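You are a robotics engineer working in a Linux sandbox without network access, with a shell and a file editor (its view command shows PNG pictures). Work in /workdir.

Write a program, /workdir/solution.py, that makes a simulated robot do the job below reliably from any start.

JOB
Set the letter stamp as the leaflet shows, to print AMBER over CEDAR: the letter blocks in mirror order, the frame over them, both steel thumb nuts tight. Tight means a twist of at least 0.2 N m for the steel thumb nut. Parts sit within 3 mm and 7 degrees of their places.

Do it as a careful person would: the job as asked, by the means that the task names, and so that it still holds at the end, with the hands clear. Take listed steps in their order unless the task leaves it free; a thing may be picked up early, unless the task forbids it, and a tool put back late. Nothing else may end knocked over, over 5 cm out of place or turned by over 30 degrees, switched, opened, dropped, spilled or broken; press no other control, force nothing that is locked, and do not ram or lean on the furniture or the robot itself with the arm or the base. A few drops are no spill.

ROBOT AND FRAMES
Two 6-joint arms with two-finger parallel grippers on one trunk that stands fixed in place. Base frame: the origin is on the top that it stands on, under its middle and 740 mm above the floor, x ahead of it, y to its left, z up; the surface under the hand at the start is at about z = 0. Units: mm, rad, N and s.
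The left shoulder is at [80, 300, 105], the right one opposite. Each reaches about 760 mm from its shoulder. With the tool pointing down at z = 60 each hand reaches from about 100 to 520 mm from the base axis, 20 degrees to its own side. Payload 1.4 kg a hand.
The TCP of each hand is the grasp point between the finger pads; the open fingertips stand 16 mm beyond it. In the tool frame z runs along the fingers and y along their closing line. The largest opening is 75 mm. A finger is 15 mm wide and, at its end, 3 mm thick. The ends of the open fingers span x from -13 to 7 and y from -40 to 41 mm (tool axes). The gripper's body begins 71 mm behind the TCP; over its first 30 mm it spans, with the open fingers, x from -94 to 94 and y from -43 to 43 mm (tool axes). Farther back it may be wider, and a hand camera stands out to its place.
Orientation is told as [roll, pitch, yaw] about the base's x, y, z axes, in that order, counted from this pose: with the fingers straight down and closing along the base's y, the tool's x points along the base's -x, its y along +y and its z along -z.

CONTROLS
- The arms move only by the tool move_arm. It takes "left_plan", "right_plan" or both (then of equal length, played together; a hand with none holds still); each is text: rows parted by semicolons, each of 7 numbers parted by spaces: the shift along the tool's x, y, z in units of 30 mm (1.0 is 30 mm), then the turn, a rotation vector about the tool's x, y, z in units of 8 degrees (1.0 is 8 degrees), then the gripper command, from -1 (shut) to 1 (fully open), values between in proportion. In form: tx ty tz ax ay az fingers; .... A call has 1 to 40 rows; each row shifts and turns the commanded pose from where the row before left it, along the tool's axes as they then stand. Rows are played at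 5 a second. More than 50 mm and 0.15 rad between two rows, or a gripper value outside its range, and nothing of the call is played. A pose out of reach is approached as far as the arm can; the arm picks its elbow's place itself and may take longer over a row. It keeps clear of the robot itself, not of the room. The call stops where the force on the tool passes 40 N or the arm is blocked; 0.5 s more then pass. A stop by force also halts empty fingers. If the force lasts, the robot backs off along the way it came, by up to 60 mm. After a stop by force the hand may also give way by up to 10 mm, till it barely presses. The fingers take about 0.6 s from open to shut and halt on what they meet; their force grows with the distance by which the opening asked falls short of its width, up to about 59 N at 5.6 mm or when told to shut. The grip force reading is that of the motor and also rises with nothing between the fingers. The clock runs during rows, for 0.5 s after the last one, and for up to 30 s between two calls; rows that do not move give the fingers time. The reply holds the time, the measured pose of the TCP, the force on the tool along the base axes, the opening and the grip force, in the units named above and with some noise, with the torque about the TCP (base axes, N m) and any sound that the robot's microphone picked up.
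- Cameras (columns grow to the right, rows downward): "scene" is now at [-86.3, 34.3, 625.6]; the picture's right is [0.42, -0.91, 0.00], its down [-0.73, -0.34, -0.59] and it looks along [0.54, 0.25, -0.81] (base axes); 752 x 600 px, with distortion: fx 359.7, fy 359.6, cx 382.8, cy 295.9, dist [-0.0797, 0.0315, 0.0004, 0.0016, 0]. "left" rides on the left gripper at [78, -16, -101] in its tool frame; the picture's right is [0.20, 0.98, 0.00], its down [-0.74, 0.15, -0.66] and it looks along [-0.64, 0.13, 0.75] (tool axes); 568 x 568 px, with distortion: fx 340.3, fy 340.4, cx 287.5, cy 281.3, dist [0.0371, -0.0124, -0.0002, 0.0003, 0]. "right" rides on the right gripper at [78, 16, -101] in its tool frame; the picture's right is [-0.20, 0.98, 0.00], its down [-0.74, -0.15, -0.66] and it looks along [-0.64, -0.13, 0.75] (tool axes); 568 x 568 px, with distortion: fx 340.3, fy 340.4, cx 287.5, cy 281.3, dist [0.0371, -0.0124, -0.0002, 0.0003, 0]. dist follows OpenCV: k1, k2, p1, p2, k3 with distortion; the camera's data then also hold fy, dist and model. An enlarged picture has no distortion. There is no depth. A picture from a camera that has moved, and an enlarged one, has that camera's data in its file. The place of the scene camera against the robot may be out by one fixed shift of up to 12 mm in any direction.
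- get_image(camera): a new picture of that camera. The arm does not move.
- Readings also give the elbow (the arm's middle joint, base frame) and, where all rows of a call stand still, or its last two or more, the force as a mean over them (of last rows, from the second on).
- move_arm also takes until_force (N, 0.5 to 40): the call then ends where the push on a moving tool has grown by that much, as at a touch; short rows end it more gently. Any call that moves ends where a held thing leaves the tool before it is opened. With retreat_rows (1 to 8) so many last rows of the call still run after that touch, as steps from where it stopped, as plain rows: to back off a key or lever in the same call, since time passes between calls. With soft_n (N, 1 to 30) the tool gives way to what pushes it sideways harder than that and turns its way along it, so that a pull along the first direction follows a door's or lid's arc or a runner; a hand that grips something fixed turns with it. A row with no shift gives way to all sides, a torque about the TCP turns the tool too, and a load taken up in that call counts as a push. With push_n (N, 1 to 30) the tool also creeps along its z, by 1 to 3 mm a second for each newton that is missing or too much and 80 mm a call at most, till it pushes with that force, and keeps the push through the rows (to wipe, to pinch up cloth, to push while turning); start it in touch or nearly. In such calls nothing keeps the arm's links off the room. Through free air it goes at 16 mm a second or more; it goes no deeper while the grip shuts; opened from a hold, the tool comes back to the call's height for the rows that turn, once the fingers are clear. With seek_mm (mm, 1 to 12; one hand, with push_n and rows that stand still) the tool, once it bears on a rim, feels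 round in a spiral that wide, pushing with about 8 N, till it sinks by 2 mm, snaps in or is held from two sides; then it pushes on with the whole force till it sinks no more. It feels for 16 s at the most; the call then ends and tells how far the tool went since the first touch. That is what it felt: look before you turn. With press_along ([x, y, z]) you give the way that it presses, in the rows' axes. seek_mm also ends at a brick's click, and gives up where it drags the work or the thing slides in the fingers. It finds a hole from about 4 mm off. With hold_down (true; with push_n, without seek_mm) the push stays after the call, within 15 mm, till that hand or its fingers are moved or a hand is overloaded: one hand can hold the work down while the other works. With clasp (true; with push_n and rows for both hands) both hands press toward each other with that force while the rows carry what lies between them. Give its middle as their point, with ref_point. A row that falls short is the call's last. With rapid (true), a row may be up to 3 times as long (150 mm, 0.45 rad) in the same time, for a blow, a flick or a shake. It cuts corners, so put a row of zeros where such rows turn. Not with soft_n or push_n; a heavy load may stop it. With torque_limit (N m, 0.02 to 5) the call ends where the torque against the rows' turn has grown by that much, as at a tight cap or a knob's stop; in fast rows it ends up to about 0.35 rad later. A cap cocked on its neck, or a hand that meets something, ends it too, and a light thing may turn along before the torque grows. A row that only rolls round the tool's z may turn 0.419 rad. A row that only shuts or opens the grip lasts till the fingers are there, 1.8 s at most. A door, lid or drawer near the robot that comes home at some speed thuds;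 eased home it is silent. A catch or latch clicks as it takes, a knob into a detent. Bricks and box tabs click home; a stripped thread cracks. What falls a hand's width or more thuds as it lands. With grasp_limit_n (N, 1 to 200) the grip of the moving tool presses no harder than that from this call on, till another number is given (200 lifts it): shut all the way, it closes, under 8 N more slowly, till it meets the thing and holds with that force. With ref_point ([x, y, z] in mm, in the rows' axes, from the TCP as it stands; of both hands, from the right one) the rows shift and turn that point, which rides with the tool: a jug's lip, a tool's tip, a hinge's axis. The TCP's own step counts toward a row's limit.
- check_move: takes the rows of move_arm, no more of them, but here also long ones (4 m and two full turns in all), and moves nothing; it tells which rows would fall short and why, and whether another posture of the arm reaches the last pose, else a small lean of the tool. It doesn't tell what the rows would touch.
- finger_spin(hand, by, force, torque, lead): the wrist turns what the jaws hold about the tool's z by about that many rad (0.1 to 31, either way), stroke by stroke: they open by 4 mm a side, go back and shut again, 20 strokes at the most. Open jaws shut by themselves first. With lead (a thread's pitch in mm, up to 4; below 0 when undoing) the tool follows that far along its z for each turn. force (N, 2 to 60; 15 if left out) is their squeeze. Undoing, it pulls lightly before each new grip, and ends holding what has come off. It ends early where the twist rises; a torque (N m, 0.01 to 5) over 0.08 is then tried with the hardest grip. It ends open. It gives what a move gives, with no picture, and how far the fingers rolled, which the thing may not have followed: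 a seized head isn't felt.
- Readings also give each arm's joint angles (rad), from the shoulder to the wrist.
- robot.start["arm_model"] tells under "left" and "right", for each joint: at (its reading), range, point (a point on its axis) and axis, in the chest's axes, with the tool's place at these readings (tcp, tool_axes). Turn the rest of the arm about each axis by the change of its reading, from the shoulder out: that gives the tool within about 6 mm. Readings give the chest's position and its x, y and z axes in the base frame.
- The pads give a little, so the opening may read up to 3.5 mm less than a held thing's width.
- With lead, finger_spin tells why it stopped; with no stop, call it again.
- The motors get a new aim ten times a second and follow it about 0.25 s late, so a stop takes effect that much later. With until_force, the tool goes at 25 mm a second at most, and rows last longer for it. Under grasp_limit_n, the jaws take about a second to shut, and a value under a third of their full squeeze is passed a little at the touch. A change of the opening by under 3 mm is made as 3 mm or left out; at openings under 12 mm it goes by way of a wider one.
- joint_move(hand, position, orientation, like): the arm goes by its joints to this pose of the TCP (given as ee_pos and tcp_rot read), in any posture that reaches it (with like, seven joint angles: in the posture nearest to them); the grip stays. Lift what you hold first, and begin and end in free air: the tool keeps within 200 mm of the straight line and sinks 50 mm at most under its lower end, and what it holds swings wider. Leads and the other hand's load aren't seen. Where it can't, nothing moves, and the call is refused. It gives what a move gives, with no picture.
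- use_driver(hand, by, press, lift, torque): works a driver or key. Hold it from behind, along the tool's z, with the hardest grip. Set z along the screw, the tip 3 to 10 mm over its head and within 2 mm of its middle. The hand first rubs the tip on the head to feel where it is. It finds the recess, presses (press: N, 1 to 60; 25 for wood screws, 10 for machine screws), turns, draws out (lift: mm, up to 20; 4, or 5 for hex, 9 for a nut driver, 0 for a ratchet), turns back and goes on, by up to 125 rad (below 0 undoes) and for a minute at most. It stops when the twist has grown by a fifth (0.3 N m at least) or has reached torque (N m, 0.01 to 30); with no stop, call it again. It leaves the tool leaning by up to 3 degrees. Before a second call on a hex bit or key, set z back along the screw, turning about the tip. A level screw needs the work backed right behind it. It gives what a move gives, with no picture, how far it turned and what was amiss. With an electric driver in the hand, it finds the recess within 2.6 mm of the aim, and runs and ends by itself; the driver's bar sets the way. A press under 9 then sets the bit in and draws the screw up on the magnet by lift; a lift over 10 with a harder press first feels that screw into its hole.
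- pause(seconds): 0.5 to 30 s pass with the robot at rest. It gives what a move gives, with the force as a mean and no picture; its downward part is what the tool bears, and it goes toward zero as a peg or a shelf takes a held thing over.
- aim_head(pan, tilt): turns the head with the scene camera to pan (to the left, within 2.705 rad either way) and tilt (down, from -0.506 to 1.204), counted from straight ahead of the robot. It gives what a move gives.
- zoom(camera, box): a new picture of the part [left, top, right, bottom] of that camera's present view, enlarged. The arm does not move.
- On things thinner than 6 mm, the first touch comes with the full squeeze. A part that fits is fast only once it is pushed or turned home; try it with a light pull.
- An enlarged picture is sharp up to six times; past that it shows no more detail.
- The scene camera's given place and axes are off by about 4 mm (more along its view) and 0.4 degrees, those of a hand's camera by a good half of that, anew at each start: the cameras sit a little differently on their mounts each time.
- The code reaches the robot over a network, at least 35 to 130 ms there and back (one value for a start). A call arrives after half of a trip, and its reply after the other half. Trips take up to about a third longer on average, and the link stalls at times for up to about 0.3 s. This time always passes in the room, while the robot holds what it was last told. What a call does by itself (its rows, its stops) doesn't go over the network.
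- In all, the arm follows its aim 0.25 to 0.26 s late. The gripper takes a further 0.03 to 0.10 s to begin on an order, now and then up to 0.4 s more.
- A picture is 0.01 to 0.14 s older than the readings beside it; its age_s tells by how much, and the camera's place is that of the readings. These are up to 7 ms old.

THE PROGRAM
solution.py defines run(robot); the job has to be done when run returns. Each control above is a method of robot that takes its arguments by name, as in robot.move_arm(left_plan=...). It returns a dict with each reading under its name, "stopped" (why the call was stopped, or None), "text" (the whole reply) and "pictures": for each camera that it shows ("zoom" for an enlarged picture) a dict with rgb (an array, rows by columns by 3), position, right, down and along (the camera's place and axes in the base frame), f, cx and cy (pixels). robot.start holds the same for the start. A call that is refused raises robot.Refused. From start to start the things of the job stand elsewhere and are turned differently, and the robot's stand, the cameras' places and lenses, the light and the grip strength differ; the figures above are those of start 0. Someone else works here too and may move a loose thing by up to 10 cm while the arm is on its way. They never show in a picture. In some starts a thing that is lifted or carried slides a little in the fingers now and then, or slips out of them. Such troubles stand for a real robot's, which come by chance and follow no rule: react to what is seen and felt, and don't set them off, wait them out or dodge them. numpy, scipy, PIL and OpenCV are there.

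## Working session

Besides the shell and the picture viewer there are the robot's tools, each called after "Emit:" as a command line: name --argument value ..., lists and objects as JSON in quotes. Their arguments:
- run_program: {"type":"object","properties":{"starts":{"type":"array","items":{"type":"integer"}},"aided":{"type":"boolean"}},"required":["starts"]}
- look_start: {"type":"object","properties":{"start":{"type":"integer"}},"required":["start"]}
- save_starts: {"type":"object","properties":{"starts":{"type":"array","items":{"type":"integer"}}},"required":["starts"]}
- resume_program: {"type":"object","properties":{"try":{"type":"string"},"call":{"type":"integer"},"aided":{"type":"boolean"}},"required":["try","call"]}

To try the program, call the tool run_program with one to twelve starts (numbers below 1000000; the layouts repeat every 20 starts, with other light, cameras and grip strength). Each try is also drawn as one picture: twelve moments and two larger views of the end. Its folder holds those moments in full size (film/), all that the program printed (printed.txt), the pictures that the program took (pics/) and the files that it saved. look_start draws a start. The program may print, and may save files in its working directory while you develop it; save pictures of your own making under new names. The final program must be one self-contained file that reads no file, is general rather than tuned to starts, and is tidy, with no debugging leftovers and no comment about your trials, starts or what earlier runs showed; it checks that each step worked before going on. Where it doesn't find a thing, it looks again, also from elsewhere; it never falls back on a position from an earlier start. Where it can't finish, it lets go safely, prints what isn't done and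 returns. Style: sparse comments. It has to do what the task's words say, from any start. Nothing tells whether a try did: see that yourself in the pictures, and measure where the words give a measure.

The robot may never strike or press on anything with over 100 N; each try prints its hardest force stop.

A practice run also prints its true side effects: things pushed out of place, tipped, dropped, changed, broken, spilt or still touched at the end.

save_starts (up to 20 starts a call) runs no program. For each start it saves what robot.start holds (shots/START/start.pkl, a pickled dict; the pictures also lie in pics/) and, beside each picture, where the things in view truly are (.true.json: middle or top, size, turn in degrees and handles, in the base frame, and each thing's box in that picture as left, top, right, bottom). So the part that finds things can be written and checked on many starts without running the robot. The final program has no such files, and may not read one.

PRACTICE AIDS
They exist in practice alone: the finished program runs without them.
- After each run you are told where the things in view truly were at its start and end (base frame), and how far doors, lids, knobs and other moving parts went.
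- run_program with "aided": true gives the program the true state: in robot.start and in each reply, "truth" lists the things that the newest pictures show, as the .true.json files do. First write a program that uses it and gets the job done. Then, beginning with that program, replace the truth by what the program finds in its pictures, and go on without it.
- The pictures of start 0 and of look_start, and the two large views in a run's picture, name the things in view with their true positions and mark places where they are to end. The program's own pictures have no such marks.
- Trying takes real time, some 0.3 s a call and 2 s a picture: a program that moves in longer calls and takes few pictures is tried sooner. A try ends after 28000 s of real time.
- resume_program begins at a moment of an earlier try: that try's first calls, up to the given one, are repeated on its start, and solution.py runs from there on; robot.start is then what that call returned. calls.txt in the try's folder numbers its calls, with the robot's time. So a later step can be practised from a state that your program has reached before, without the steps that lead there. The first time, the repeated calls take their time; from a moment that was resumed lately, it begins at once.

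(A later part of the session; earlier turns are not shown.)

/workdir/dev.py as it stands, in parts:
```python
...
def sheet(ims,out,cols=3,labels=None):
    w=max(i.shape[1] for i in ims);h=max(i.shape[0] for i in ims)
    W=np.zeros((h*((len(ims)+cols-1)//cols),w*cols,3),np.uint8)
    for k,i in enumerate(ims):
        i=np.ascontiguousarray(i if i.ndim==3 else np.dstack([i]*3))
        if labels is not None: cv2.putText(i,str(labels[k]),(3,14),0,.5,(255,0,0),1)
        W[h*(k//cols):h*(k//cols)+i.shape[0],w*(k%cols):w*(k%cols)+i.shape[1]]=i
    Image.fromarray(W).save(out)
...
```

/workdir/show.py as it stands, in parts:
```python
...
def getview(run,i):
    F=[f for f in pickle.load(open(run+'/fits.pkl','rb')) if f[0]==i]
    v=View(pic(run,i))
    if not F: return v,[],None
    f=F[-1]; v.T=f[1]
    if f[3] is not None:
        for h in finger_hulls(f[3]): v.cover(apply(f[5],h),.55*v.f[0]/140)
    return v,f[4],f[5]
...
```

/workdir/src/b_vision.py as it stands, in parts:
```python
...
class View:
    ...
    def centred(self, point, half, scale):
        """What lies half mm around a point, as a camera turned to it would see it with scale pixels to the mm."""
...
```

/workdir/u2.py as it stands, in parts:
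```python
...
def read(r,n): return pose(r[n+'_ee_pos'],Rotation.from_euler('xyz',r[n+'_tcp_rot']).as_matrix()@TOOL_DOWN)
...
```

```bash
cd /workdir && cat src/f_plan.py
```

```text
# ---------------------------------------------------------------- grips and routes

CLEAR = 52.
LEANS = (0, -7, 7, -14, 14, -21, 21)


class Grip:
    """A way to hold a part: the tool's pose in the part's axes, with the fingertips at a height."""

    def __init__(self, width, height, yaw, lean, offset=.8, depth=0.):
        self.width, self.opening, self.lean, self.cost = width, min(75., width + 12), lean, (lean / 12) ** 2
        self.T = hand_down(0, 0, height, rad(yaw)) @ pose(R=turn((0, rad(lean), 0))) @ pose((offset, 0, depth - TIP))


def letter_grips(yaws=(0, 90, 180, 270), neighbours=()):
    """The fingers have to pass the letter's neighbours on the sides given."""
    profile = np.concatenate([np.linspace((7.3, 0, TIP), (7.9, 0, -14), 30),
                              np.linspace((-5.7, 0, TIP), (-26.5, 0, -14), 30)])
    grips = []
    for yaw, lean, offset in itertools.product(yaws, LEANS, (1.2, 3.5, -.5) if neighbours else (1.2,)):
        grip = Grip(13 if yaw % 180 else 15, LETTER_TOP - 10.3 + abs(lean) / 14, yaw, lean, offset)
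        grip.cost += abs(offset - 1.2) / 8
        P = apply(grip.T, profile)
        for side in neighbours:
            reach = (side * P[P[:, 2] < LETTER_TOP - 3.3, 0]).max()
            grip.cost += 2 * max(0., reach - (PITCH - 7.3)) ** 2 + 2 * (side * grip.T[0, 0] > 0)
        grips.append(grip)
    return grips


def frame_grips(room):
    """The fingertips reach below the frame as far as there is room under it."""
    return [Grip(2 * FRAME_HALF[1], 6.5 * abs(math.sin(rad(lean))) - min(4.5, room - .8), yaw, lean)
            for yaw in (0, 180) for lean in range(-24, 25, 4)]


def fallen_grips(name):
    """Grips from all round, each with the tilt from which the part still drops onto its foot."""
    for lean, depth in itertools.product(range(-180, 180, 5), (5.5, 3.5, 1.5)):
        steep = abs(lean) <= 70
        if kind(name) == 'nut':
            ways = [(25.4, 0., yaw, 24) for yaw in range(0, 360, 20)]
        else:
            ways = ([(15, 3.5 + depth / 4, yaw, 18) if steep else (20, -5., yaw, 18) for yaw in (0, 180)]
                    + [(13, 2. * steep, yaw, 28) for yaw in (90, 270)])
        for width, height, yaw, tilt in ways:
            grip = Grip(width, height, yaw, lean, 0., depth)
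            grip.cost = (5.5 - depth) / (1 if kind(name) == 'nut' else 3)
            yield grip, tilt


NUT_GRIPS = [Grip(25.4, NUT_BOSS + 1.5, yaw, lean) for yaw in range(0, 360, 30) for lean in LEANS]


class Leg:
    """One carry: which hand takes the part how, and where to."""

    def __init__(self, cost=math.inf, hand=None, grip=None, goal=None, last=True):
        self.cost, self.hand, self.grip, self.goal, self.last = cost, hand, grip, goal, last


class Planner:
    def __init__(self, world):
        self.world, self.setbacks = world, []

    def strain(self, hand, T, rise=26., obstacles=None):
        """The cost of working at T: high near the joints' limits, near other things and where it went wrong before."""
        if hand.chain.solve(T)[1] < -.1:
            return math.inf
        M = hand.command(T)
        margin = min(hand.chain.solve(shifted(M, z * UP))[1] for z in (-3, rise))
        if margin < .045:
            return math.inf
        again = sum(norm(gap(U, T)[:2]) < 12 and norm(gap(U, T)[3:]) < .09 for U in self.setbacks)
        return (max(0., .2 - margin) / .08) ** 2 + (max(0., 20 - self.world.clearance(T, obstacles)) / 7) ** 2 + 3 * again

    @staticmethod
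    def crowding(T, grip, others):
        """The cost of the fingers' coming near other parts as they close at T."""
        P = np.concatenate([(FINGER + (0, width / 2, 0)) * (1, side, 1) for width in (grip.width, grip.opening) for side in (-1, 1)])
        return 3 * max(0., 2.5 - others.distance(apply(T, P))) ** 2

    def leg(self, part, start, goals, grips, busy, limit=math.inf):
        best, others = Leg(limit), self.world.around(part)
        for hand, grip in itertools.product(self.world.hands, sorted(grips, key=lambda g: g.cost)):
            cost = grip.cost + 3. * (busy not in (None, hand))
            cost += self.strain(hand, start @ grip.T) if cost < best.cost else 0
            cost += self.crowding(start @ grip.T, grip, others) if cost < best.cost else 0
            for goal in goals:
                total = cost + .3 * norm(gap(goal, start)[3:])
                total += self.strain(hand, goal @ grip.T) if total < best.cost else 0
                if total < best.cost:
                    best = Leg(total, hand, grip, goal)
        return best

    def route(self, part, goals, grips, any_grips, busy):
        """The next leg towards one of the goals; it may be to a stop where the part is gripped anew."""
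        best = self.leg(part, part.T, goals, grips, busy)
        for angle in (-90, 90, -120, 120, -60, 60, -150, 150) if best.cost > 10 and part.name in LETTERS else ():
            stop = part.T @ flat(0, 0, 0, rad(angle))
            first = self.leg(part, part.T, [stop], any_grips, busy, best.cost - 9)
            if first.hand:
                second = self.leg(part, stop, goals, grips, first.hand, best.cost - 9 - first.cost)
                if second.hand:
                    best = Leg(first.cost + 9 + second.cost, first.hand, first.grip, stop, False)
        return best

    def free_places(self, part, obstacles):
        """Level places with nothing near, best first, and what speaks against each."""
        world, places = self.world, []
        for x, y in itertools.product(range(130, 500, 30), range(-300, 301, 30)):
            p = np.array([x, y, world.ground((x, y, 0))])
            ring = p + [(r * math.cos(a), r * math.sin(a), 4) for r in (0, 14, 28) for a in np.arange(12) * math.pi / 6]
            if (p[2] < RIM and obstacles.distance(ring) > 3 and world.before_leaflet(p) > 50
                    and np.linalg.norm(world.clutter[:, :2] - p[:2], axis=1).min(initial=99) > 45):
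                places.append(((max(0., world.nearest(p).outside(p)) / 40) ** 2 + norm(p - part.T[:3, 3]) / 150, p))
        return sorted(places, key=lambda place: place[0])[:30]

    def pick_ups(self, part, obstacles, busy):
        """For each hand the best ways to pick up a fallen part and let it go upright, or else on its side:
        their cost, the grip, the hand's lean as it lets go, and the quarter turns that are then left."""
        best = {}
        for grip, tilt in fallen_grips(part.name):
            T = part.T @ grip.T
            if T[2, 2] > -.78 or T[2, 0] < -.37:
                continue
            crowding = self.crowding(T, grip, obstacles) + grip.cost + 12 * (1 + T[2, 2]) + 20 * min(0., T[2, 0]) ** 2
            for hand in self.world.hands:
                strain = None
                for left, lean in itertools.product((0, -1, 1), (0, -14, 14, -28, -38, -44)):
                    askew = abs(wrap(grip.lean - 90 * left - lean, 360)) / (20 if left else tilt)
                    cost = crowding + 4 * askew ** 2 + (lean / 30) ** 2 + 3. * (busy is not hand) + 25 * abs(left)
                    if askew <= 1 and cost < best.get((hand, left, lean), (60,))[0]:
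                        strain = self.strain(hand, T, 22, obstacles) if strain is None else strain
                        if cost + strain < best.get((hand, left, lean), (60,))[0]:
                            best[hand, left, lean] = cost + strain, hand, grip, lean, left
        return sorted(best.values(), key=lambda way: way[0])

    def righting(self, part, busy):
        """The leg that stands a fallen part up in a free place, or lays it where that can be done next."""
        best, obstacles = Leg(), self.world.obstacles(part)
        places = self.free_places(part, obstacles)
        for first, hand, grip, lean, left in self.pick_ups(part, obstacles, busy)[:8]:
            for (second, place), yaw in itertools.product(places, np.radians(range(0, 360, 30))):
                goal = hand_down(*place, yaw) @ pose(R=turn((0, rad(lean), 0)) @ grip.T[:3, :3].T)
                goal[2, 3] += place[2] - apply(goal, part.shape.edges)[..., 2].min()
                cost = first + second
                cost += self.strain(hand, goal @ grip.T, 22, obstacles) if cost < best.cost else 0
                cost += self.crowding(goal @ grip.T, grip, obstacles) if cost < best.cost else 0
                if left and cost < best.cost:
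                    again = pose(place) @ Grip(0, 6, deg(yaw) + 180 * (left > 0), 30).T
                    cost += min(self.strain(other, again, 22, obstacles) for other in self.world.hands)
                if cost < best.cost:
                    best = Leg(cost, hand, grip, goal, not left)
        return best

    def stroke(self, nut, busy):
        """The hand that can turn a nut best, and the yaws between which it can."""
        best = (0., None, 0., 0.)
        for hand in self.world.hands:
            yaws, run = hand.polar(nut)[0] + np.radians(np.arange(-105, 106, 5)), []
            for yaw in yaws:
                run = run + [yaw] if self.strain(hand, flat(*nut[:3, 3], yaw) @ NUT_GRIPS[0].T, 14) < 4 else []
                if run:
                    merit = min(run[-1] - run[0], 3.) + .5 * (hand is busy)
                    best = max(best, (merit, hand, run[-1], max(run[0], run[-1] - 3.3)), key=lambda b: b[0])
        return best[1:]
```

```bash
cd /workdir && cat src/g_job.py
```

```text
# ---------------------------------------------------------------- the job

class Job:
    def __init__(self, robot):
        self.robot, self.world = robot, World(robot)
        self.planner = Planner(self.world)
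        self.holder, self.tray = self.world.holder, self.world.tray
        self.hand, self.tight = None, set()

    # getting about and looking

    def park(self, hand):
        outward = math.copysign(1, hand.chain.point[0, 1])
        hand.check(hand.run(hand.way(hand.reachable(hand.unpolar(outward * rad(15), 200, 165, 0, -.1, 0)), 165)))

    def use(self, hand):
        if self.hand not in (None, hand):
            self.park(self.hand)
        fresh, self.hand = self.hand is not hand, hand
        return fresh

    def look(self, mark, lens='wide', without=None):
        """Takes a picture and places it by a landmark; away from the landmarks it does without."""
        world, view = self.world, self.hand.picture(lens)
        if not world.sight(self.hand, view, mark, without):
            if mark.outside(self.hand.T[:3, 3]) < 12:
                raise Trouble('the %s is not where it was' % mark.name)
            world.sight(self.hand, view, self.tray if mark is self.holder else self.holder)
        return view

    def look_around(self, mark, enough):
        """Looks at a landmark from several sides with the hands' cameras, till enough() is known."""
        world, options = self.world, []
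        for hand, side, along in itertools.product(world.hands, (-1, 1), (0, -.6, .6)):
            T = mark.T @ hand_down(along * mark.half[0], side * (mark.half[1] + 9), 95, side * (along - math.pi / 2))
            options.append((self.planner.strain(hand, T, 0) + abs(along), len(options), hand, T))
        for cost, _, hand, T in sorted(options)[:6]:
            if enough() or cost == math.inf:
                break
            self.use(hand)
            hand.check(hand.run(hand.way(hand.command(T), 150), rest=2))
            view = self.look(mark)
            if not world.oriented:
                world.orient(view)
            if world.missing():
                middle = view.on_level((view.w / 2, view.h / 3), 20)[0]
                world.gather(view, middle, 80)
                world.gather_fallen([(view, middle)])

    # carrying

    def call(self, hand, T, mark):
        """Puts a hand to work near T. One that is new here first looks from higher up, and then this gives True."""
        fresh = self.use(hand)
        if fresh:
            high = hand.reachable(shifted(hand.command(T), (100 - T[2, 3]) * UP))
            hand.check(hand.run(hand.way(high, 165) + hand.wind_up(high, high, 0), rest=2))
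            self.look(mark)
        return fresh

    def arrive(self, hand, T, mark, opening):
        self.call(hand, T, mark)
        hand.opening = opening
        hand.come_to(hand.command(T), 7, CLEAR + 22)

    def settle(self, goal, rise, tolerance):
        """Corrects the hand's pose till it is at goal(), which takes a fresh look each time."""
        hand = self.hand
        for attempt in range(7):
            miss = gap(goal(), hand.T)
            error = max(norm(miss[:2]), deg(abs(miss[5])), deg(norm(miss[3:5])) - 1.5 + tolerance)
            if error < tolerance + (0, 0, .15, .3, .6, .9, 2.5)[attempt]:
                return miss
            hand.come_to(nudged(hand.aim, miss * (.65 if attempt and norm(miss[:2]) < 1.5 else 1)), rise)
        raise Trouble('the %s hand does not get to its place' % hand.side)

    def take(self, hand, part, grip):
        mark, closing = part.base, (part.T @ grip.T)[:3, 1]
        back, rise = (UP - closing * closing[2]) / math.sqrt(1 - closing[2] ** 2), 19.
        self.arrive(hand, shifted(part.T @ grip.T, rise * back), mark, grip.opening)

        def goal():
            self.world.find(part, self.look(mark, without=part))
            return shifted(part.T @ grip.T, rise * back)

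        self.world.awkward.append(part.T[:3, 3])
        miss = self.settle(goal, 6, 1.5)
        hand.slide(back * (miss[2] / back[2] - rise), rest=1)
        if not hand.grip(grip.width) and hand.width > grip.width and part.name in LETTERS:
            hand.set_opening(grip.opening, 4)
            hand.slide(2.5 * UP, rest=1)
            hand.grip(grip.width)
        if not (11 < hand.width < 27 if part.name in FALLEN else hand.holds(grip.width)):
            raise Trouble('the %s was not gripped' % part.label)
        view = self.look(mark, without=part)
        part.home = mark, part.local
        part.put(part.T, hand)
        part.square()
        part.gripped = part.local
        self.world.in_hand(part, view if part.name == 'frame' else hand.picture('close'), standing=True)
        part.gripped = part.local
        self.world.awkward = [p for p in self.world.awkward if norm((p - part.T[:3, 3])[:2]) > 15]

    def lift_over(self, part, T):
        """Carries the held part to the pose T, clear of what stands on the way."""
        hand = self.hand
        hand.slide(10 * UP, 4)
        hand.come_to(hand.command(T @ inv(part.local)), 6, CLEAR + 4 + norm(part.local[:3, 3]))

    def set_down(self, part, mark, stop):
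        """Stands the held part at a stop, which is given in the axes of a landmark."""
        hand = self.hand

        def goal(height):
            return shifted(mark.T @ stop, height * UP) @ inv(part.local)

        if part.name in FALLEN:
            return self.lay_down(part, goal(9))
        hand.come_to(hand.command(goal(10)), 3, 0 if norm(gap(goal(0), hand.T)[:2]) < 15 else CLEAR + 30)
        view = self.look(mark)
        self.world.in_hand(part, view if part.name == 'frame' else hand.picture('close'))
        hand.come_to(nudged(hand.aim, gap(goal(3), hand.T)), 2)
        self.look(mark)
        hand.slide((0, 0, gap(goal(-.5), hand.T)[2]), 2, rest=1)
        part.put(flat(*part.T[:2, 3], stop[2, 3], yaw_of(part.T)), mark)
        hand.set_opening(min(75, hand.width + 10), 4)
        hand.slide(22 * UP)

    def lay_down(self, part, above):
        """Lowers the held part from a pose till the wrist feels it touch, and lets it drop onto a face."""
        hand, forces = self.hand, []
        hand.come_to(hand.command(above), 6, TALL + 20)
        while len(forces) < 3 or (forces[-1] < np.median(forces[:3]) + 4.5 and len(forces) < 13):
            hand.slide(-1.5 * UP, rest=2)
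            forces.append(hand.reply[hand.side + '_wrist_force'][2])
        self.report('touch', np.array(forces))
        hand.slide(1.5 * UP)
        self.world.parts.remove(part)
        hand.set_opening(hand.width + 14, 4)
        hand.slide(40 * UP, 5)

    def stand_up(self, part):
        """Looks at a fallen part from a second side, then puts it in a free place, upright or nearer to that."""
        middle, options = part.T[:3, 3], []
        for hand, yaw, lean in itertools.product(self.world.hands, range(0, 360, 15), (0, -14, 14)):
            T = pose(middle) @ Grip(0, 45, yaw, lean).T
            parallax = norm(np.cross(*((e - middle) / norm(e - middle) for e in (part.eye, apply(T, (78, 0, -101))))))
            options.append((self.planner.strain(hand, T, 10) + 10 * max(0., .65 - parallax) + abs(lean) / 14, hand, T))
        cost, hand, T = min(options, key=lambda option: option[0])
        if cost < math.inf:
            self.arrive(hand, T, part.base, 60)
            view = self.look(part.base, without=part)
            found = self.world.tumbled(part.name, view, part.T[:3, 3], 18, part)
            if not found:
                raise Trouble('the %s is not where it was' % part.label)
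            part.put(max(found, key=lambda one: one[0])[1])
        leg = self.planner.righting(part, self.hand)
        if not leg.hand:
            raise Trouble('no hand gets at the %s' % part.label)
        mark = self.world.nearest(leg.goal[:3, 3])
        stop = inv(mark.T) @ leg.goal
        self.take(leg.hand, part, leg.grip)
        self.set_down(part, mark, stop)

    def fetch(self, name, target, places, grips, any_grips):
        """Takes a part in a grip that suits one of some places on a landmark; gives that part and place."""
        for _ in range(7):
            goals = [target.T @ place for place in places]
            legs = [(self.planner.route(p, goals, grips, any_grips, self.hand), p) for p in self.world.loose(name)]
            leg, part = min(legs, key=lambda c: c[0].cost, default=(Leg(), None))
            if not leg.hand:
                break
            mark, goal = part.base, inv(target.T if leg.last else part.base.T) @ leg.goal
            if self.call(leg.hand, part.T @ leg.grip.T, mark):
                continue
            self.take(leg.hand, part, leg.grip)
            if leg.last:
                return part, goal
            self.set_down(part, mark, goal)
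        raise Trouble('no %s can be brought to the %s' % (label(name), target.name))

    # assembling

    def insert(self, part, entry, sink, tolerance, play):
        """Lowers the held part from the pose entry, where it first meets the holder, till it is seen to be in.
        Gives False if it doesn't go in or has slid by more than play in the fingers."""
        hand, lens = self.hand, 'wide' if part.name == 'frame' else 'close'
        rise, aside = 20 if part.name in LETTERS else 12, np.zeros(3)

        def goal(height):
            view = hand.picture(lens)
            if not self.world.sight(hand, view, self.holder):
                raise Trouble('the holder is not where it was')
            self.world.in_hand(part, view)
            return shifted(self.holder.T @ entry, aside + height * UP) @ inv(part.local)

        self.lift_over(part, shifted(self.holder.T @ entry, 23 * UP))
        self.look(self.holder)
        hand.come_to(nudged(hand.aim, gap(goal(4), hand.T)), rise, 0)
        for offset in (0, 0, .9, -.9, 1.7, -1.7):
            aside = offset * hand.T[:3, 0] * (1, 1, 0)
            miss = self.settle(lambda: goal(3), rise, tolerance)
            if part.slid() > play:
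                break
            hover = hand.aim
            hand.slide((0, 0, miss[2] - 3 - sink), 1.5, rest=1)
            after = gap(goal(0), hand.T)
            if 1.5 < after[2] < sink - 1.5:
                hand.slide(-2.5 * UP, 1.5, rest=1)
                after = gap(goal(0), hand.T)
            self.report(miss, after)
            if after[2] > sink - 1.8:
                return True
            hand.come_to(nudged(hover, after * (1, 1, 0, 0, 0, 0) + miss * (0, 0, 1, 1, 1, 1)), rise, 0)
        return False

    def report(self, *a):
        pass

    def mount(self, name, entries, grips, any_grips, sink, tolerance, play):
        """Brings a part to one of the entries of its seat and sets it in by about sink mm."""
        for _ in range(3):
            part, entry = self.fetch(name, self.holder, entries, grips, any_grips)
            if self.insert(part, entry, sink, tolerance, play):
                return part
            self.set_down(part, *part.home)
        raise Trouble('the %s does not go into its place' % label(name))

    def leave(self, part, seat, opening):
        """Lets go of a part over its seat and checks that it sits there."""
        self.hand.set_opening(opening, 4)
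        part.base, part.local, part.seat = self.holder, SEATS[seat][1], seat
        self.hand.slide(24 * UP, 5, rest=2)
        self.world.check_seat(seat, self.look(self.holder, 'wide' if part.name == 'frame' else 'close', part))
        if not self.world.seated(seat):
            raise Trouble('the %s does not sit in its place' % part.label)

    def set_row(self, row):
        """Fills five pockets from one end, so that the fingers have a neighbour on one side only."""
        def cost(side):
            name, pocket = SEATS[row[2]]
            return min([self.planner.route(part, [self.holder.T @ pocket], letter_grips((0, 180), (side,)), letter_grips(),
                                           self.hand).cost for part in self.world.loose(name)], default=0)

        seated = self.world.seated
        side = -1 if seated(row[0]) else 1 if seated(row[-1]) else min((-1, 1), key=cost)
        for seat in row[::-side]:
            if not seated(seat):
                name, pocket = SEATS[seat]
                grips = letter_grips((0, 180), [s for s in (-1, 1) if seat + s in row and seated(seat + s)])
                part = self.mount(name, [shifted(pocket, POCKET_DEPTH * UP)], grips, letter_grips(), 6, .6, 3.5)
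                self.leave(part, seat, 21)

    def set_frame(self, seat):
        T = self.world.loose('frame')[0].T
        floor = RIM if self.holder.outside(T[:3, 3]) < 5 else TRAY_FLOOR if self.tray.outside(T[:3, 3]) < 30 else 0
        grips = frame_grips(T[2, 3] - floor)
        part = self.mount('frame', [flat(0, 0, STUD_TOP, yaw) for yaw in (0, math.pi)], grips, grips, 8, .7, 30)
        tips = apply(self.hand.T, box_corners((-5.7, -30, TIP), (7.3, 30, TIP)))[:, 2].min()
        self.hand.slide((0, 0, RIM + 1.5 - min(tips, part.T[2, 3])), 1.5, rest=1)
        self.leave(part, seat, 70)
        self.press_frame(self.world.seated(seat))

    def press_frame(self, frame):
        """Pushes the frame home, should it hang on the way, with the shut fingers between the rows."""
        leg = self.planner.leg(frame, frame.T, [frame.T], frame_grips(.8), self.hand)
        if leg.hand:
            def goal():
                self.look(self.holder, without=frame)
                return self.holder.T @ above

            above = flat(0, 0, RIM + FRAME_TOP + 18, 0) @ leg.grip.T
            self.arrive(leg.hand, self.holder.T @ above, self.holder, 0)
            miss = self.settle(goal, 6, 2)
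            leg.hand.slide((0, 0, miss[2] - 21), 2, rest=1)
            self.leave(frame, frame.seat, 0)

    def set_nut(self, seat):
        entries = [flat(SEATS[seat][1][0, 3], 0, STUD_TOP, yaw) for yaw in np.radians(np.arange(0, 360, 30))]
        self.leave(self.mount('nut', entries, NUT_GRIPS, NUT_GRIPS, NUT_LEAD, .7, 6), seat, 34)

    def tighten(self, nut):
        """Runs a nut down stroke by stroke, then turns it slowly till the wrist feels it tight."""
        hand, first, last = self.planner.stroke(nut.T, self.hand)
        if not hand or first - last < .9:
            raise Trouble('no hand has room to turn the nut')
        grip, first = Grip(25.4, NUT_BOSS + 1.5, 0, 0, 0), first - .2

        def at(yaw, rise=0.):
            return shifted(flat(*nut.T[:3, 3], yaw), rise * UP) @ grip.T

        def arc(start, end, step=.14):
            return [nudged(hand.command(at(a)), lag) for a in np.linspace(start, end, math.ceil(abs(end - start) / step) + 2)[1:]]

        def look(rise=0.):
            view = self.look(self.holder, 'close', nut)
            fit = best_fit('nut', view, [nut.T], doubt((.1, .1, 1, .005, .005, 1e-4)), self.world.around(nut))
            if fit.support < .5:
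                raise Trouble('the nut is not on its stud')
            nut.local = shifted(nut.local, gap(fit.T, nut.T)[2] * UP)
            return at(first, rise)

        def regrip():
            hand.set_opening(34)
            yaw = first + wrap(hand_yaw(hand.T) - first + 2) - 2
            hand.check(hand.run(arc(yaw, first + .2) + arc(first + .2, first), rest=1))
            for _ in range(3):
                miss = gap(look(), hand.T)
                if norm(miss[:2]) < 2.2 and abs(miss[2]) < 2:
                    break
                lag[:3] += miss[:3] * .7
                hand.check(hand.run(hand.line(nudged(hand.command(at(first)), lag), 2), rest=1))
            if not hand.grip(grip.width):
                raise Trouble('the nut was not gripped')

        self.arrive(hand, at(first, 18), self.holder, 34)
        miss = self.settle(lambda: look(18), 6, 1.5)
        hand.slide((0, 0, miss[2] - 18))
        free, turned, lag = [.05], 0., np.clip(gap(hand.aim, hand.command(at(first))), -8, 8) * (1, 1, 1, 1, 1, 0)
        while turned < 75:
            regrip()
            stopped = hand.run(arc(first, last), rest=1, torque_limit=.25)
            twist = hand.reply[hand.side + '_torque'][2]
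            turned += first - last
            self.report('stroke', deg(first - last), stopped, nut.T[2, 3], hand.reply[hand.side + '_wrist_force'], twist, hand.width)
            if not stopped and twist < np.median(free) + .15:
                free.append(twist)
            elif nut.T[2, 3] < NUT_SEAT + 2.5:
                regrip()
                twists = [0.]
                for M in arc(first, first - .7, .05):
                    hand.check(hand.run([M], rest=2))
                    twists.append(hand.reply[hand.side + '_torque'][2] - np.median(free))
                    if min(twists[-2:]) > .36:
                        break
                self.report('twists', np.array(twists))
                if np.minimum(twists[1:], twists[:-1]).max() > .26:
                    hand.set_opening(34, 4)
                    hand.slide(24 * UP, 5)
                    return self.tight.add(nut.seat)
        raise Trouble('the nut does not get tight')

    # the whole

    def back_off(self):
        """Takes the working hand out of the way, with what it still holds."""
        hand, part = self.hand, self.world.held()
        if hand:
            hand.run([], rest=2)
            if part and hand.width < 7:
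                self.world.parts.remove(part)
                self.world.upset = True
            if not self.world.held():
                hand.set_opening(min(75, hand.width + 7), 4)
            hand.slide(max(0., 80 - hand.T[2, 3]) * UP, 5)
            self.park(hand)
            self.hand = hand if self.world.held() else None

    def take_stock(self, attempt):
        """Gets the hands clear and empty, and finds where everything is."""
        world = self.world
        self.back_off()
        for hand in world.hands:
            if not hand.lenses:
                self.park(hand)
                hand.find_fingers()
        world.survey(*((0, 1), (.3, .95), (-.3, .95))[attempt % 3])
        if world.held():
            self.set_down(world.held(), *world.held().home)
        self.look_around(self.holder, lambda: world.oriented)
        for mark in (self.tray, self.holder):
            self.look_around(mark, lambda: world.fallen() or not world.missing())
        if not world.oriented:
            raise Trouble("the holder's red strip is not in sight")
        self.tight = {seat for seat in self.tight if world.seated(seat)}

    def undone(self):
        return ['the %s is not in its place' % label(name) if not self.world.seated(seat) else 'a nut is not tight'
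                for seat, (name, _) in enumerate(SEATS)
                if not self.world.seated(seat) or (name == 'nut' and seat not in self.tight)
                ] + ['the spare letter %s is not in its place' % name for name in self.world.strays()]

    def next_stage(self):
        """Does the letters, or else the frame and the nuts; what is done is checked before more is put over it."""
        seated = self.world.seated
        if self.world.fallen():
            return self.stand_up(min(self.world.fallen(), key=lambda part: self.planner.righting(part, self.hand).cost))
        if not all(seated(seat) for seat in range(10)):
            if seated(10):
                raise Trouble('a letter is not seen under the frame')
            for row in (range(5), range(5, 10)):
                self.set_row(row)
            return
        if not seated(10):
            if not self.world.loose('frame'):
                raise Trouble('the frame is not in sight')
            self.set_frame(10)
        elif seated(10).T[2, 3] > RIM + 2 and not (seated(11) or seated(12)):
            self.press_frame(seated(10))
        for seat in (11, 12):
            if not seated(seat):
                self.set_nut(seat)
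            if seat not in self.tight:
                self.tighten(seated(seat))
        for name in self.world.strays():
            part, stop = self.fetch(name, self.tray, [self.world.spares[name]], letter_grips(), letter_grips())
            self.set_down(part, self.tray, stop)

    def let_go(self):
        """Lowers what is still held till it touches, and opens the hand."""
        hand, part = self.hand, self.world.held()
        if part:
            mark, stop = part.home
            T = mark.T @ stop @ inv(part.local)
            hand.come_to(hand.command(shifted(T, 25 * UP)), 3, CLEAR + 30)
            hand.run(hand.line(hand.command(T), 2), until_force=8)
            self.world.parts.remove(part)
        self.back_off()

    def run(self):
        stuck, left = 0, math.inf
        for _ in range(40):
            try:
                self.take_stock(stuck)
                if not self.undone():
                    return print('Done: the stamp is set and both nuts are tight.')
                self.next_stage()
            except (Trouble, self.robot.Refused) as trouble:
                print('Looking again:', trouble)
                self.planner.setbacks += [self.hand.T] if self.hand else []
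            stuck, left = (0 if len(self.undone()) < left else stuck + 1), min(left, len(self.undone()))
            if stuck > (12 if self.world.upset else 6):
                break
        try:
            self.let_go()
        except (Trouble, self.robot.Refused) as trouble:
            print('While letting go:', trouble)
        print('Not done:', '; '.join(self.undone()) or 'the last check')


def run(robot):
    Job(robot).run()
```

```bash
cd /workdir && cat devlog.py && cat sm.sh ex.sh lg.sh && cat x5.py && cat ed.py && ls runs | tail -30 && nproc
```

```text
import pickle, time as _time
np.set_printoptions(precision=2,suppress=True,linewidth=200)
_LOG=open('dev.txt','w')
def D(*a): _p(*a,file=_LOG,flush=True)
_p=print
def print(*a,**k):
    _p(*[str(x)[:110] for x in a],**k); D('PRINT',_n(),*a)
U6=np.array([1,1,1,57.3,57.3,57.3])
ARM_MODEL={'left': {'at': [0.00419, 0.43459, 0.0, 1.26693, 1.43484, 1.56573, 0.00855], 'range': [[-2.58309, 3.01942], [-1.53589, 2.05949], [0.0, 0.0], [0.03491, 3.05433], [-1.53589, 1.53589], [0.03491, 3.10669], [-2.05949, 2.05949]], 'point': [[60.0, 300.0, -40.9], [80.0, 299.9, 0.0], [80.0, 299.9, 0.0], [191.2, 299.4, 239.5], [441.9, 298.4, 267.0], [481.8, 298.2, 193.2], [442.5, 298.2, 157.7]], 'axis': [[0.0, 0.0, -1.0], [0.0042, 1.0, 0.0], [0.0, 0.0, 0.0], [0.0042, 1.0, 0.0], [0.0042, 1.0, 0.0], [1.0, -0.0042, 0.0052], [-0.0051, 0.005, 1.0]], 'slides': [False, False, False, False, False, False, False], 'tcp': [399.1, 297.4, 26.5], 'tool_axes': [[-1.0, -0.0045, -0.0051], [-0.0044, 1.0, -0.0051], [0.0051, -0.005, -1.0]]}, 'right': {'at': [0.00384, 0.43406, 0.0, 1.27077, 1.43292, 1.56661, 0.00803], 'range': [[-2.58309, 3.01942], [-1.53589, 2.05949], [0.0, 0.0], [0.03491, 3.05433], [-1.53589, 1.53589], [0.03491, 3.10669], [-2.05949, 2.05949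]], 'point': [[60.0, -300.0, -40.9], [80.0, -299.9, 0.0], [80.0, -299.9, 0.0], [191.0, -299.5, 239.6], [441.8, -298.5, 266.3], [481.6, -298.3, 192.4], [442.3, -298.4, 157.0]], 'axis': [[0.0, 0.0, 1.0], [-0.0039, 1.0, 0.0], [0.0, 0.0, 0.0], [-0.0039, 1.0, 0.0], [-0.0039, 1.0, 0.0], [-1.0, -0.0039, -0.0038], [0.0037, 0.0042, -1.0]], 'slides': [False, False, False, False, False, False, False], 'tcp': [398.7, -297.6, 25.8], 'tool_axes': [[-1.0, 0.0042, -0.0037], [0.0042, 1.0, 0.0043], [0.0037, 0.0042, -1.0]]}}
class Logged:
    def __init__(s,robot):
        s._r=robot; s.start=dict({'arm_model':ARM_MODEL},**robot.start); s.Refused=robot.Refused; s.log=[('start',{},s.strip(robot.start))]; s.pics=0
    def strip(s,r):
        r=dict(r); r['pictures']={c:{k:v for k,v in p.items() if k!='rgb'} for c,p in r.get('pictures',{}).items()}
        return r
    def __getattr__(s,n):
        def f(**k):
            try: r=getattr(s._r,n)(**k)
            except s._r.Refused as e:
                s.log.append((n,k,{'refused':str(e)})); D('REFUSED',n,e); raise
            s.log.append((n,k,s.strip(r)))
            if r.get('pictures'): s.pics+=1
            if r.get('stopped') or 'out of reach' in r['text']: D('  STOP',len(s.log)-1,r.get('stopped'),r['text'][:150].replace('\n',' | '))
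            for line in r['text'].split('\n'):
                if 'sound' in line.lower() or 'heard' in line.lower(): D('  HEARD',len(s.log)-1,line)
            return r
        return f
_R=[None]; _FITS=[]
def _n(): return len(_R[0].log)-1
def _wrap(cls,name,after):
    old=getattr(cls,name,None)
    if old is None: return
    def new(self,*a,**k):
        r=old(self,*a,**k); after(self,r,*a,**k); return r
    setattr(cls,name,new)
_sight=World.sight
def sight(self,eye,view,mark,without=None):
    L=mark.T; V=eye.place(view).T; t=_time.process_time(); r=_sight(self,eye,view,mark,without)
    D('  [%d] sight'%_n(),getattr(eye,'side','head'),mark.name,None if r is None else (gap(r.T,L)*U6,round(r.support,2),r.count),round(_time.process_time()-t,1))
    _FITS.append((_n(),view.T,view.lens,getattr(eye,'width',None),[(p.name,p.T) for p in self.parts+[self.holder,self.tray]],eye.T))
    return r
World.sight=sight
def _note(self,view,hand,extra=()):
    if _FITS and _FITS[-1][0]==_n(): _FITS.pop()
    _FITS.append((_n(),view.T,view.lens,getattr(hand,'width',None),[(p.name,p.T) for p in self.parts+[self.holder,self.tray]],getattr(hand,'T',None)))
def _inh(self,r,part,view,standing=False):
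    D('  [%d] in_hand'%_n(),part.name,'standing' if standing else '',gap(part.local,part.gripped)*U6,round(r.support,2),r.count); _note(self,view,part.base)
_wrap(World,'in_hand',_inh)
def _seat(self,r,seat,view):
    ok=self.seated(seat) is not None
    if ok or r.support>.55 or view.lens=='close': D('  [%d] seat'%_n(),seat,SEATS[seat][0],ok,gap(r.T,self.holder.T@SEATS[seat][1])*U6,round(r.support,2),r.count,round(SHAPES[SEATS[seat][0]].likeness(view,r.T),2) if seat<10 else '')
_wrap(World,'check_seat',_seat)
_find=World.find
def find(self,part,view):
    T=part.T; t=_time.process_time(); _find(self,part,view); D('  [%d] find'%_n(),part.name,gap(part.T,T)*U6,round(_time.process_time()-t,1))
World.find=find
def _gather(self,r,view,*a):
    D('  [%d] gather'%_n(),''.join(p.name if len(p.name)==1 else '?' if p.name in FALLEN else p.name[0] for p in self.parts),dict(self.missing())); _note(self,view,None)
_wrap(World,'gather',_gather)
def _survey(self,r,*a):
    D('  survey',' '.join('%s(%.1f,%.1f,%.1f,%.0f)'%(p.name,*p.T[:3,3],deg(yaw_of(p.T))) for p in self.parts+[self.holder,self.tray]))
_wrap(World,'survey',_survey)
def _report(self,*a):
    if isinstance(a[0],str): return D('  [%d]'%_n(),*[round(x,2) if isinstance(x,float) else x[:40] if isinstance(x,str) else x for x in a])
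    miss,after=a; R=self.holder.T[:3,:3].T
    D('   try',R@miss[:3],miss[3:]*57,'->',R@after[:3],after[3:]*57,self.hand.reply[self.hand.side+'_wrist_force'])
Job.report=_report
_route=Planner.route
_take=Job.take
def take(self,hand,part,grip):
    D('TAKE',_n(),part.name,hand.side,'lean %.0f'%deg(math.acos(-grip.T[2,2]))); _take(self,hand,part,grip)
Job.take=take
_sd=Job.set_down
def set_down(self,part,*a):
    D('DOWN',_n(),part.name,'slid %.1f'%part.slid()); _sd(self,part,*a)
Job.set_down=set_down
def _tum(s,r,name,view,middle,half,part=None):
    r=max(r,key=lambda o:o[0],default=(0,None))
    if r[0] or part: D('  [%d] tumbled'%_n(),name,round(r[0],2),None if r[1] is None else (r[1][:3,3],round(deg(tilt_of(r[1])))))
    if part and r[1] is not None: _FITS.append((_n(),view.T,view.lens,_FITS[-1][3],[(p.name,r[1] if p is part else p.T) for p in s.parts+[s.holder,s.tray]],_FITS[-1][5]))
_wrap(World,'tumbled',_tum)
_wrap(Planner,'righting',lambda s,r,part,b:D('RIGHT',_n(),part.name,*([] if not r.hand else [r.hand.side,'cost %.1f'%r.cost,'w',r.grip.width,'phi',r.grip.lean,'pick',(part.T@r.grip.T)[2,:3],'put',(r.goal@r.grip.T)[2,:3],'at',r.goal[:3,3],'tilt %.0f'%deg(tilt_of(r.goal))])))
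_wrap(Job,'leave',lambda s,r,part,*a:D('SET',_n(),part.name))
_wrap(Job,'tighten',lambda s,r,*a:D('TIGHT',_n()))
_wrap(World,'orient',lambda s,r,v:D('  [%d] orient'%_n(),s.oriented,deg(yaw_of(s.holder.T))))
_wrap(Job,'settle',lambda s,r,*a,**k:D('  [%d] settled'%_n(),r*U6))
_wrap(Hand,'find_fingers',lambda s,r:D('fingers',s.side,r,gap(s.mount,np.eye(4))*U6))
_wrap(Hand,'grip',lambda s,r,*a,**k:D('  [%d] grip'%_n(),s.width,r))
_run=run
def run(robot):
    r=_R[0]=Logged(robot)
    try: _run(r)
    finally:
        pickle.dump(r.log,open('log.pkl','wb')); pickle.dump(_FITS,open('fits.pkl','wb'))
        _p('calls',len(r.log),'pics',r.pics)
#!/bin/sh
for r in "$@"; do echo; printf "== $r "; awk '/^   try/{n++} /^TAKE/{printf "%s",substr($4,1,1)} /^DOWN/{printf "{down %s %s %s}",$2,$3,$5; n=0} /^SET/{printf "%s%s ",$3,(n>1?"(" n ")":""); n=0} /\] stroke/{printf "."} /^TIGHT/{printf "T "} /^RIGHT/{printf "<up %s %s>",$2,$4} /^PRINT|STOP|HEARD|REFUSED/{print "\n   " substr($0,1,110)}' runs/$r/dev.txt; done; echo
#!/bin/sh
# ex.sh run from to : log lines of these calls
awk -v a=$2 -v b=$3 '{ if (match($0,/\[[0-9]+\]/) && RSTART<4) n=substr($0,RSTART+1,RLENGTH-2)+0; else if ($1 ~ /^(RIGHT|TAKE|SET|PRINT|DOWN|TIGHT|STOP)$/) n=$2+0; if (n>=a && n<=b) print }' runs/$1/dev.txt | grep -v "\] seat [0-9] " | sed 's/array//g; s/np.float64//g; s/  */ /g; s/(the readings.*//; s/([(]*\[/[/g; s/\[ /[/g' | cut -c1-${4:-130}
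#!/bin/sh
# lg.sh run n : tidy tail
tail -n ${2:-12} runs/$1/dev.txt | sed 's/array//g; s/np.float64//g; s/  */ /g; s/(the readings.*//; s/([(]*\[/[/g' | cut -c1-140


def _exp(self):
    w=self.world; self.take_stock(0)
    rng=np.random.default_rng(int(abs(w.holder.T[0,3])*10))
    for name in ['E','B','nut','D','M','C','nut','A']:
        try:
            part,_=self.fetch(name,[flat(0,0,40,y) for y in (0,1.5,3,4.5)],NUT_GRIPS if name=='nut' else letter_grips(),NUT_GRIPS if name=='nut' else letter_grips())
            hand=self.hand
            hand.slide(10*UP,4)
            poses=hand.way(hand.command(shifted(w.holder.T@_,10*UP)@inv(part.local)),CLEAR+4+norm(part.local[:3,3]))
            k=min(len(poses)-1,int(rng.integers(3,10))); poses=poses[:k+4]
            hand.run(poses,[0]*k+[hand.width+6]*(len(poses)-k),rest=1)
            D('DROP',_n(),name,poses[k][:3,3])
            w.parts.remove(part)
            hand.set_opening(40); hand.slide(20*UP)
        except Trouble as t:
            print('trouble',t); self.take_stock(0)
    self.back_off()
    for pan,tilt in ((0,1),(.3,.95),(-.3,.95)):
        w.survey(pan,tilt); D('SURVEY',_n())
        if pan==0: D('TRUTH',[(t['name'],t['centre'],t['yaw'],t['tilt']) for t in self.robot.get_image(camera='scene').get('truth',[]) if t['tilt']])
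Job.run=_exp
def edit(p,*pairs):
    s=open(p).read()
    for a,b in pairs:
        assert s.count(a)==1,(p,a,s.count(a))
        s=s.replace(a,b)
    open(p,'w').write(s)
def between(p,a,b):
    s=open(p).read(); i=s.index(a); return s[i:s.index(b,i)]
019_start16
020_start16
021_start20
021_start21
021_start22
021_start23
021_start24
021_start25
022_start20
023_start20
023_start23
024_start26
024_start27
025_start28
025_start29
025_start30
025_start31
026_start31
026_start32
026_start33
026_start34
027_start35
027_start36
027_start37
027_start38
028_start13
028_start20
028_start28
028_start7
029_start37
2
```

```bash
cd /workdir && cat multi.py && cat replay.py && cat y2.py && cat y3.py
```

```text
"""multi.py scale half cols run:idx ... (negative idx: no overlay)"""
from show import *
scale=float(sys.argv[1]); half=int(sys.argv[2]); cols=int(sys.argv[3]); ims=[]; run=None
for a in sys.argv[4:]:
    if ':' in a: run,a=a.split(':')
    ims.append(show('runs/'+run,abs(int(a)),scale,half,int(a)>0))
sheet(ims,'/tmp/a.png',cols,[a[-6:] for a in sys.argv[4:]])
"""replay.py RUN [extra.py]: runs the present sources on the logged replies of a run"""
import sys,glob,os
import dev
class Fake:
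    class Refused(Exception): pass
    def __init__(s,run):
        s.run=run; s.log=dev.load(run); s.i=0; s.start=dict(s.log[0][2])
    def __getattr__(s,n):
        def f(**k):
            s.i+=1
            if s.i>=len(s.log) or s.log[s.i][0]!=n: raise SystemExit('replay ends at %d: %s'%(s.i,n))
            r=dict(s.log[s.i][2])
            if r.get('pictures'): r['pictures']={list(r['pictures'])[0]:dev.pic(s.run,s.i)}
            return r
        return f
if __name__=='__main__':
    run=os.path.abspath('runs/'+sys.argv[1])
    src=''.join(open(f).read() for f in sorted(glob.glob('src/*.py'))+['devlog.py']+sys.argv[2:])
    os.makedirs('/tmp/rp',exist_ok=True); os.chdir('/tmp/rp'); open('sol.py','w').write(src)
    g={'__name__':'sol'}; exec(compile(src,'sol.py','exec'),g); g['run'](Fake(run))
exec(open('show.py').read().split("if __name__")[0])
import time
def rest_on(shape,T,eye,ground):
    ray=eye-T[:3,3]
    return shifted(T,ray*(ground-apply(T,shape.edges)[...,2].min())/ray[2])
ims=[]
for run,i,name in (('028_start7',124,'fallen letter'),('028_start20',111,'fallen letter'),('028_start13',113,'fallen letter'),('028_start28',106,'fallen nut'),('027_start37',445,'fallen nut')):
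    v,parts,_=getview('runs/'+run,i); tray=dict(parts)['tray']
    shape=FALLEN[name]; t=time.time()
    middle=v.on_level((v.w/2,v.h/2),15)[0]
    c=v.centred(middle,110,1.5)
    R=attitudes(rad(25),np.arange(0,math.pi-.01,rad(30)) if 'letter' in name else (0,))
    found=search_edges(shape,[pose(middle,r) for r in R],c,95,None,'cream' if 'letter' in name else None,slack=2,keep=400,each=4)
    t1=time.time()-t
    res=[]; tried=[]
    for U in found:
        U=rest_on(shape,U,v.T[:3,3],6.2)
        if sum(norm(U[:3,3]-p)<8 for p in tried)>=6: continue
        tried.append(U[:3,3])
        f=fit_edges(shape,U,[v],doubt((2,2,.5,.2,.2,.2)),2.5,spacing=6)
        f=fit_edges(shape,f.T,[v],doubt((2,2,.5,.2,.2,.2)),1.3,spacing=6)
        res.append((f.support,shape.match(v,f.T,'cream'),f.count,f.T))
    res.sort(key=lambda r:-r[0]-r[1]); best=[]
    for r in res:
        if all(norm(r[3][:3,3]-b[3][:3,3])>9 for b in best): best.append(r)
    print(run,len(R),round(t1,1),round(time.time()-t,1),len(tried))
    for s,m,n,T in best[:11 if 'letter' in name else 4]: print('   %.2f %.2f %d'%(s,m,n),T[:3,3].round(),round(deg(tilt_of(T))))
    ims.append(draw(v,[(shape,b[3],None) for b in best if b[0]>.72]))
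sheet(ims[:4],'/tmp/a.png',2)
"""y3.py RUN first_call : survey + righting plan offline, on a logged survey"""
import sys,glob,os,time
from replay import Fake
RUN=os.path.abspath('runs/'+sys.argv[1]); first=int(sys.argv[2])
import dev
src=''.join(open(f).read() for f in sorted(glob.glob('src/*.py'))+['devlog.py'])
os.makedirs('/tmp/rp',exist_ok=True); os.chdir('/tmp/rp'); exec(src)
f=Fake(RUN); r=_R[0]=Logged(f); job=Job(r); w=job.world
f.i=4; w.survey(0,1)
f.i=first-1; w.upset=len(sys.argv)>3; t=time.time()
try: w.survey(0,1)
except SystemExit as e: _p(e)
_p('survey %.1f'%(time.time()-t),[(p.name,p.T[:3,3].round().tolist(),round(deg(tilt_of(p.T)))) for p in w.fallen()],dict(w.missing()))
for p in w.fallen():
    t=time.time(); job.planner.righting(p,None); _p('plan %.1f'%(time.time()-t),open('dev.txt').read().split('\n')[-2])
```

```bash
cd /workdir && cat show.py && cat dev.py | head -60 && ./ex.sh 029_start37 0 40 150 | head -60
```

```text
"""show.py run out scale half  idx... : overlays round the fingertips"""
import sys
exec(''.join(open(f).read() for f in sorted(__import__('glob').glob('src/*.py'))))
from dev import *
def shape_of(n):
    n=n.lstrip('*'); return dict(SHAPES,holder=HOLDER,tray=TRAY)[n]
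def getview(run,i):
    F=[f for f in pickle.load(open(run+'/fits.pkl','rb')) if f[0]==i]
    v=View(pic(run,i))
    if not F: return v,[],None
    f=F[-1]; v.T=f[1]
    if f[3] is not None:
        for h in finger_hulls(f[3]): v.cover(apply(f[5],h),.55*v.f[0]/140)
    return v,f[4],f[5]
def show(run,i,scale,half,over=True,gain=1.3):
    v,parts,T=getview(run,i); v.rgb=pic(run,i)['rgb'].astype(np.float32)*gain
    items=[(shape_of(n),U,Shape.joined([(shape_of(m),W) for m,W in parts if W is not U and m!=n[1:] and not m.startswith("*")])) for n,U in parts if "*"+n not in dict(parts)]
    im=draw(v,items if over else [],scale)
    if half and T is not None:
        u,w=v.project(apply(T,(0,0,20))); u,w=int(u*scale),int(w*scale); h=int(half*scale)
        im=im[max(0,w-h):w+h,max(0,u-h):u+h]
    return im
if __name__=='__main__':
    run=sys.argv[1]; scale=float(sys.argv[2]); half=int(sys.argv[3]); I=sys.argv[4:]
    sheet([show('runs/'+run,abs(int(i)),scale,half,int(i)>0) for i in I],'/tmp/a.png',3 if len(I)!=4 else 2,I)
import pickle, json, glob, os, numpy as np, cv2
from PIL import Image
np.set_printoptions(precision=2,suppress=True,linewidth=200)
def load(run):
    log=pickle.load(open(f'{run}/log.pkl','rb'))
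    return log
def pic(run,i,log=None):
    f=glob.glob(f'{run}/pics/{i:03d}_*.png')[0]
    p=json.load(open(f[:-4]+'.json'))
    p={k:(np.array(v) if isinstance(v,list) else v) for k,v in p.items()}
    p['rgb']=np.array(Image.open(f).convert('RGB'))
    return p
def draw(view,items,scale=1,col=(0,255,0)):
    im=np.clip(view.rgb,0,255).astype(np.uint8)
    im=cv2.resize(im,None,fx=scale,fy=scale,interpolation=cv2.INTER_CUBIC)
    for it in items:
        shape,T=it[:2]
        P,h=shape.marks(view,T,it[2] if len(it)>2 else ())
        R=T[:3,:3];t=T[:3,3]
        a=view.project((P-h*.5)@R.T+t); b=view.project((P+h*.5)@R.T+t)
        for p,q in zip(a,b):
            cv2.line(im,tuple(np.rint(((p+.5)*scale-.5)*16).astype(int)),tuple(np.rint(((q+.5)*scale-.5)*16).astype(int)),col,1,cv2.LINE_AA,4)
    return im
def sheet(ims,out,cols=3,labels=None):
    w=max(i.shape[1] for i in ims);h=max(i.shape[0] for i in ims)
    W=np.zeros((h*((len(ims)+cols-1)//cols),w*cols,3),np.uint8)
    for k,i in enumerate(ims):
        i=np.ascontiguousarray(i if i.ndim==3 else np.dstack([i]*3))
        if labels is not None: cv2.putText(i,str(labels[k]),(3,14),0,.5,(255,0,0),1)
        W[h*(k//cols):h*(k//cols)+i.shape[0],w*(k%cols):w*(k%cols)+i.shape[1]]=i
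    Image.fromarray(W).save(out)
_maps={}
def pic(run,i):
    if run not in _maps:
        log=load(run)
        files=[f for f in sorted(glob.glob(f'{run}/pics/*.png'),key=lambda f:int(os.path.basename(f).split('_')[0])) if not os.path.basename(f).startswith('000')]
        idx=[i for i,l in enumerate(log) if i and l[2].get('pictures')]
        assert len(idx)==len(files),(len(idx),len(files))
        _maps[run]=(dict(zip(idx,files)),log)
    m,log=_maps[run]
    p=dict(list(log[i][2]['pictures'].values())[0])
    p['rgb']=np.array(Image.open(m[i]).convert('RGB'))
    return p
fingers left True [1.01 1.24 2.09 -0. -0.01 -0.02]
fingers right True [-0.09 0.21 0.72 -0.21 -0.04 0.13]
 [8] sight head tray [-5.23, -1.44, -0.9 , 0.14, -0.32, -1.13]), 0.97, 212) 0.3
 [9] sight head holder None 0.4
 [10] sight head holder None 1.0
PRINT 10 Looking again: the holder is not in sight
 [14] sight head tray [3.93, -0.72, -0.99, 0.33, -0.35, 0.24]), 0.92, 227) 0.2
 [15] sight head holder None 0.4
 [16] sight head holder None 1.0
PRINT 16 Looking again: the holder is not in sight
 [20] sight head tray [-2.86, -0.19, -0.42, 0.3 , -0.19, 0.12]), 0.93, 235) 0.2
 [21] sight head holder [6.73, -5.56, 4.23, 0.06, 0.35, -1.04]), 0.71, 309) 0.5
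 [21] orient False -28.04152818987086
 [21] seat 10 frame False [-2.28 1.68 -1.06 -1.21 -1.26 0.34] 0.89 328 
 [21] seat 12 nut False [-0.04 0.1 -4.2 -0.14 0. -0. ] 0.86 60 
 [22] gather ELPK {'letter': 9, 'frame': 1, 'nut': 2}
 [23] gather ELPKT {'letter': 9, 'frame': 1, 'nut': 2}
 [24] gather ELPKTfACRDAERMB {'nut': 2}
 [24] tumbled fallen nut 1.36 [391.6 , -217.24, 18.22]), 41)
 [24] tumbled fallen nut 1.46 [209.04, -148.24, 31.24]), 2)
 survey E(157.6,-140.1,12.0,-28) L(331.6,-48.1,6.2,-85) P(339.6,-132.8,6.2,-85) K(327.8,-5.8,6.2,-85) T(351.4,-260.4,6.2,-85) frame(148.6,-115.4,21.0,
 [26] sight left holder [8.84, 19.77, -3.88, 3.1 , 3.44, -0.18]), 0.79, 289) 7.7
 [26] orient True 151.9007420559653
RIGHT 26 fallen nut left cost 5.3 w 25.4 phi 0 pick [-0.02 0.03 -1. ] put [0. 0. -1.] at [130. -30. 9.6] tilt 0
RIGHT 26 fallen nut right cost 6.9 w 25.4 phi 30 pick [-0.18 -0.15 -0.97] put [0.24 0. -0.97] at [400. -210. 17.48] tilt 16
 [30] sight right holder [18.26, -5.49, 4.74, -4.34, -0.38, 4.82]), 0.81, 249) 10.8
 [32] sight right holder [-0.37, -0.93, 2.29, -0.08, 0.22, -0.49]), 0.68, 307) 1.3
 [32] tumbled fallen nut 0 None
PRINT 32 Looking again: the fallen nut is not where it was
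```

```bash
cd /workdir && cat > /tmp/z1.py <<'EOF'
exec(open('show.py').read().split("if __name__")[0])
ims=[]
for run,i,p in (('029_start37',23,(391.6,-217,12)),('027_start37',445,(391.6,-217,12))):
    v,parts,_=getview('runs/'+run,i)
    c=v.centred(np.array(p),35,6)
    ims.append(np.clip(c.rgb*1.2,0,255).astype(np.uint8))
sheet(ims,'/tmp/a.png',2)
EOF
python /tmp/z1.py; ls runs/029_start37 runs/027_start37; cat runs/029_start37/printed.txt | head -20
```

```text
runs/027_start37:
calls.txt
dev.txt
film
film.png
fits.pkl
log.pkl
pics
printed.txt
solution.py

runs/029_start37:
calls.txt
dev.txt
film
film.png
fits.pkl
log.pkl
pics
printed.txt
solution.py
Looking again: the holder is not in sight
Looking again: the holder is not in sight
Looking again: the fallen nut is not where it was
Looking again: the right hand stopped: stopped in row 4 (right hand): the force on the tool passed its limit at 44 N (the rea
Looking again: the holder is not in sight
Looking again: the holder is not in sight
Looking again: the holder is not in sight
Looking again: the holder is not in sight
Looking again: the holder is not in sight
Looking again: the holder is not in sight
Looking again: the holder is not in sight
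Looking again: the holder is not in sight
Looking again: the holder is not in sight
Looking again: the holder is not in sight
Looking again: the holder is not in sight
Looking again: the holder is not in sight
Not done: the letter R is not in its place; the letter E is not in its place; the letter B is not in its place; the lett
calls 187 pics 92
```

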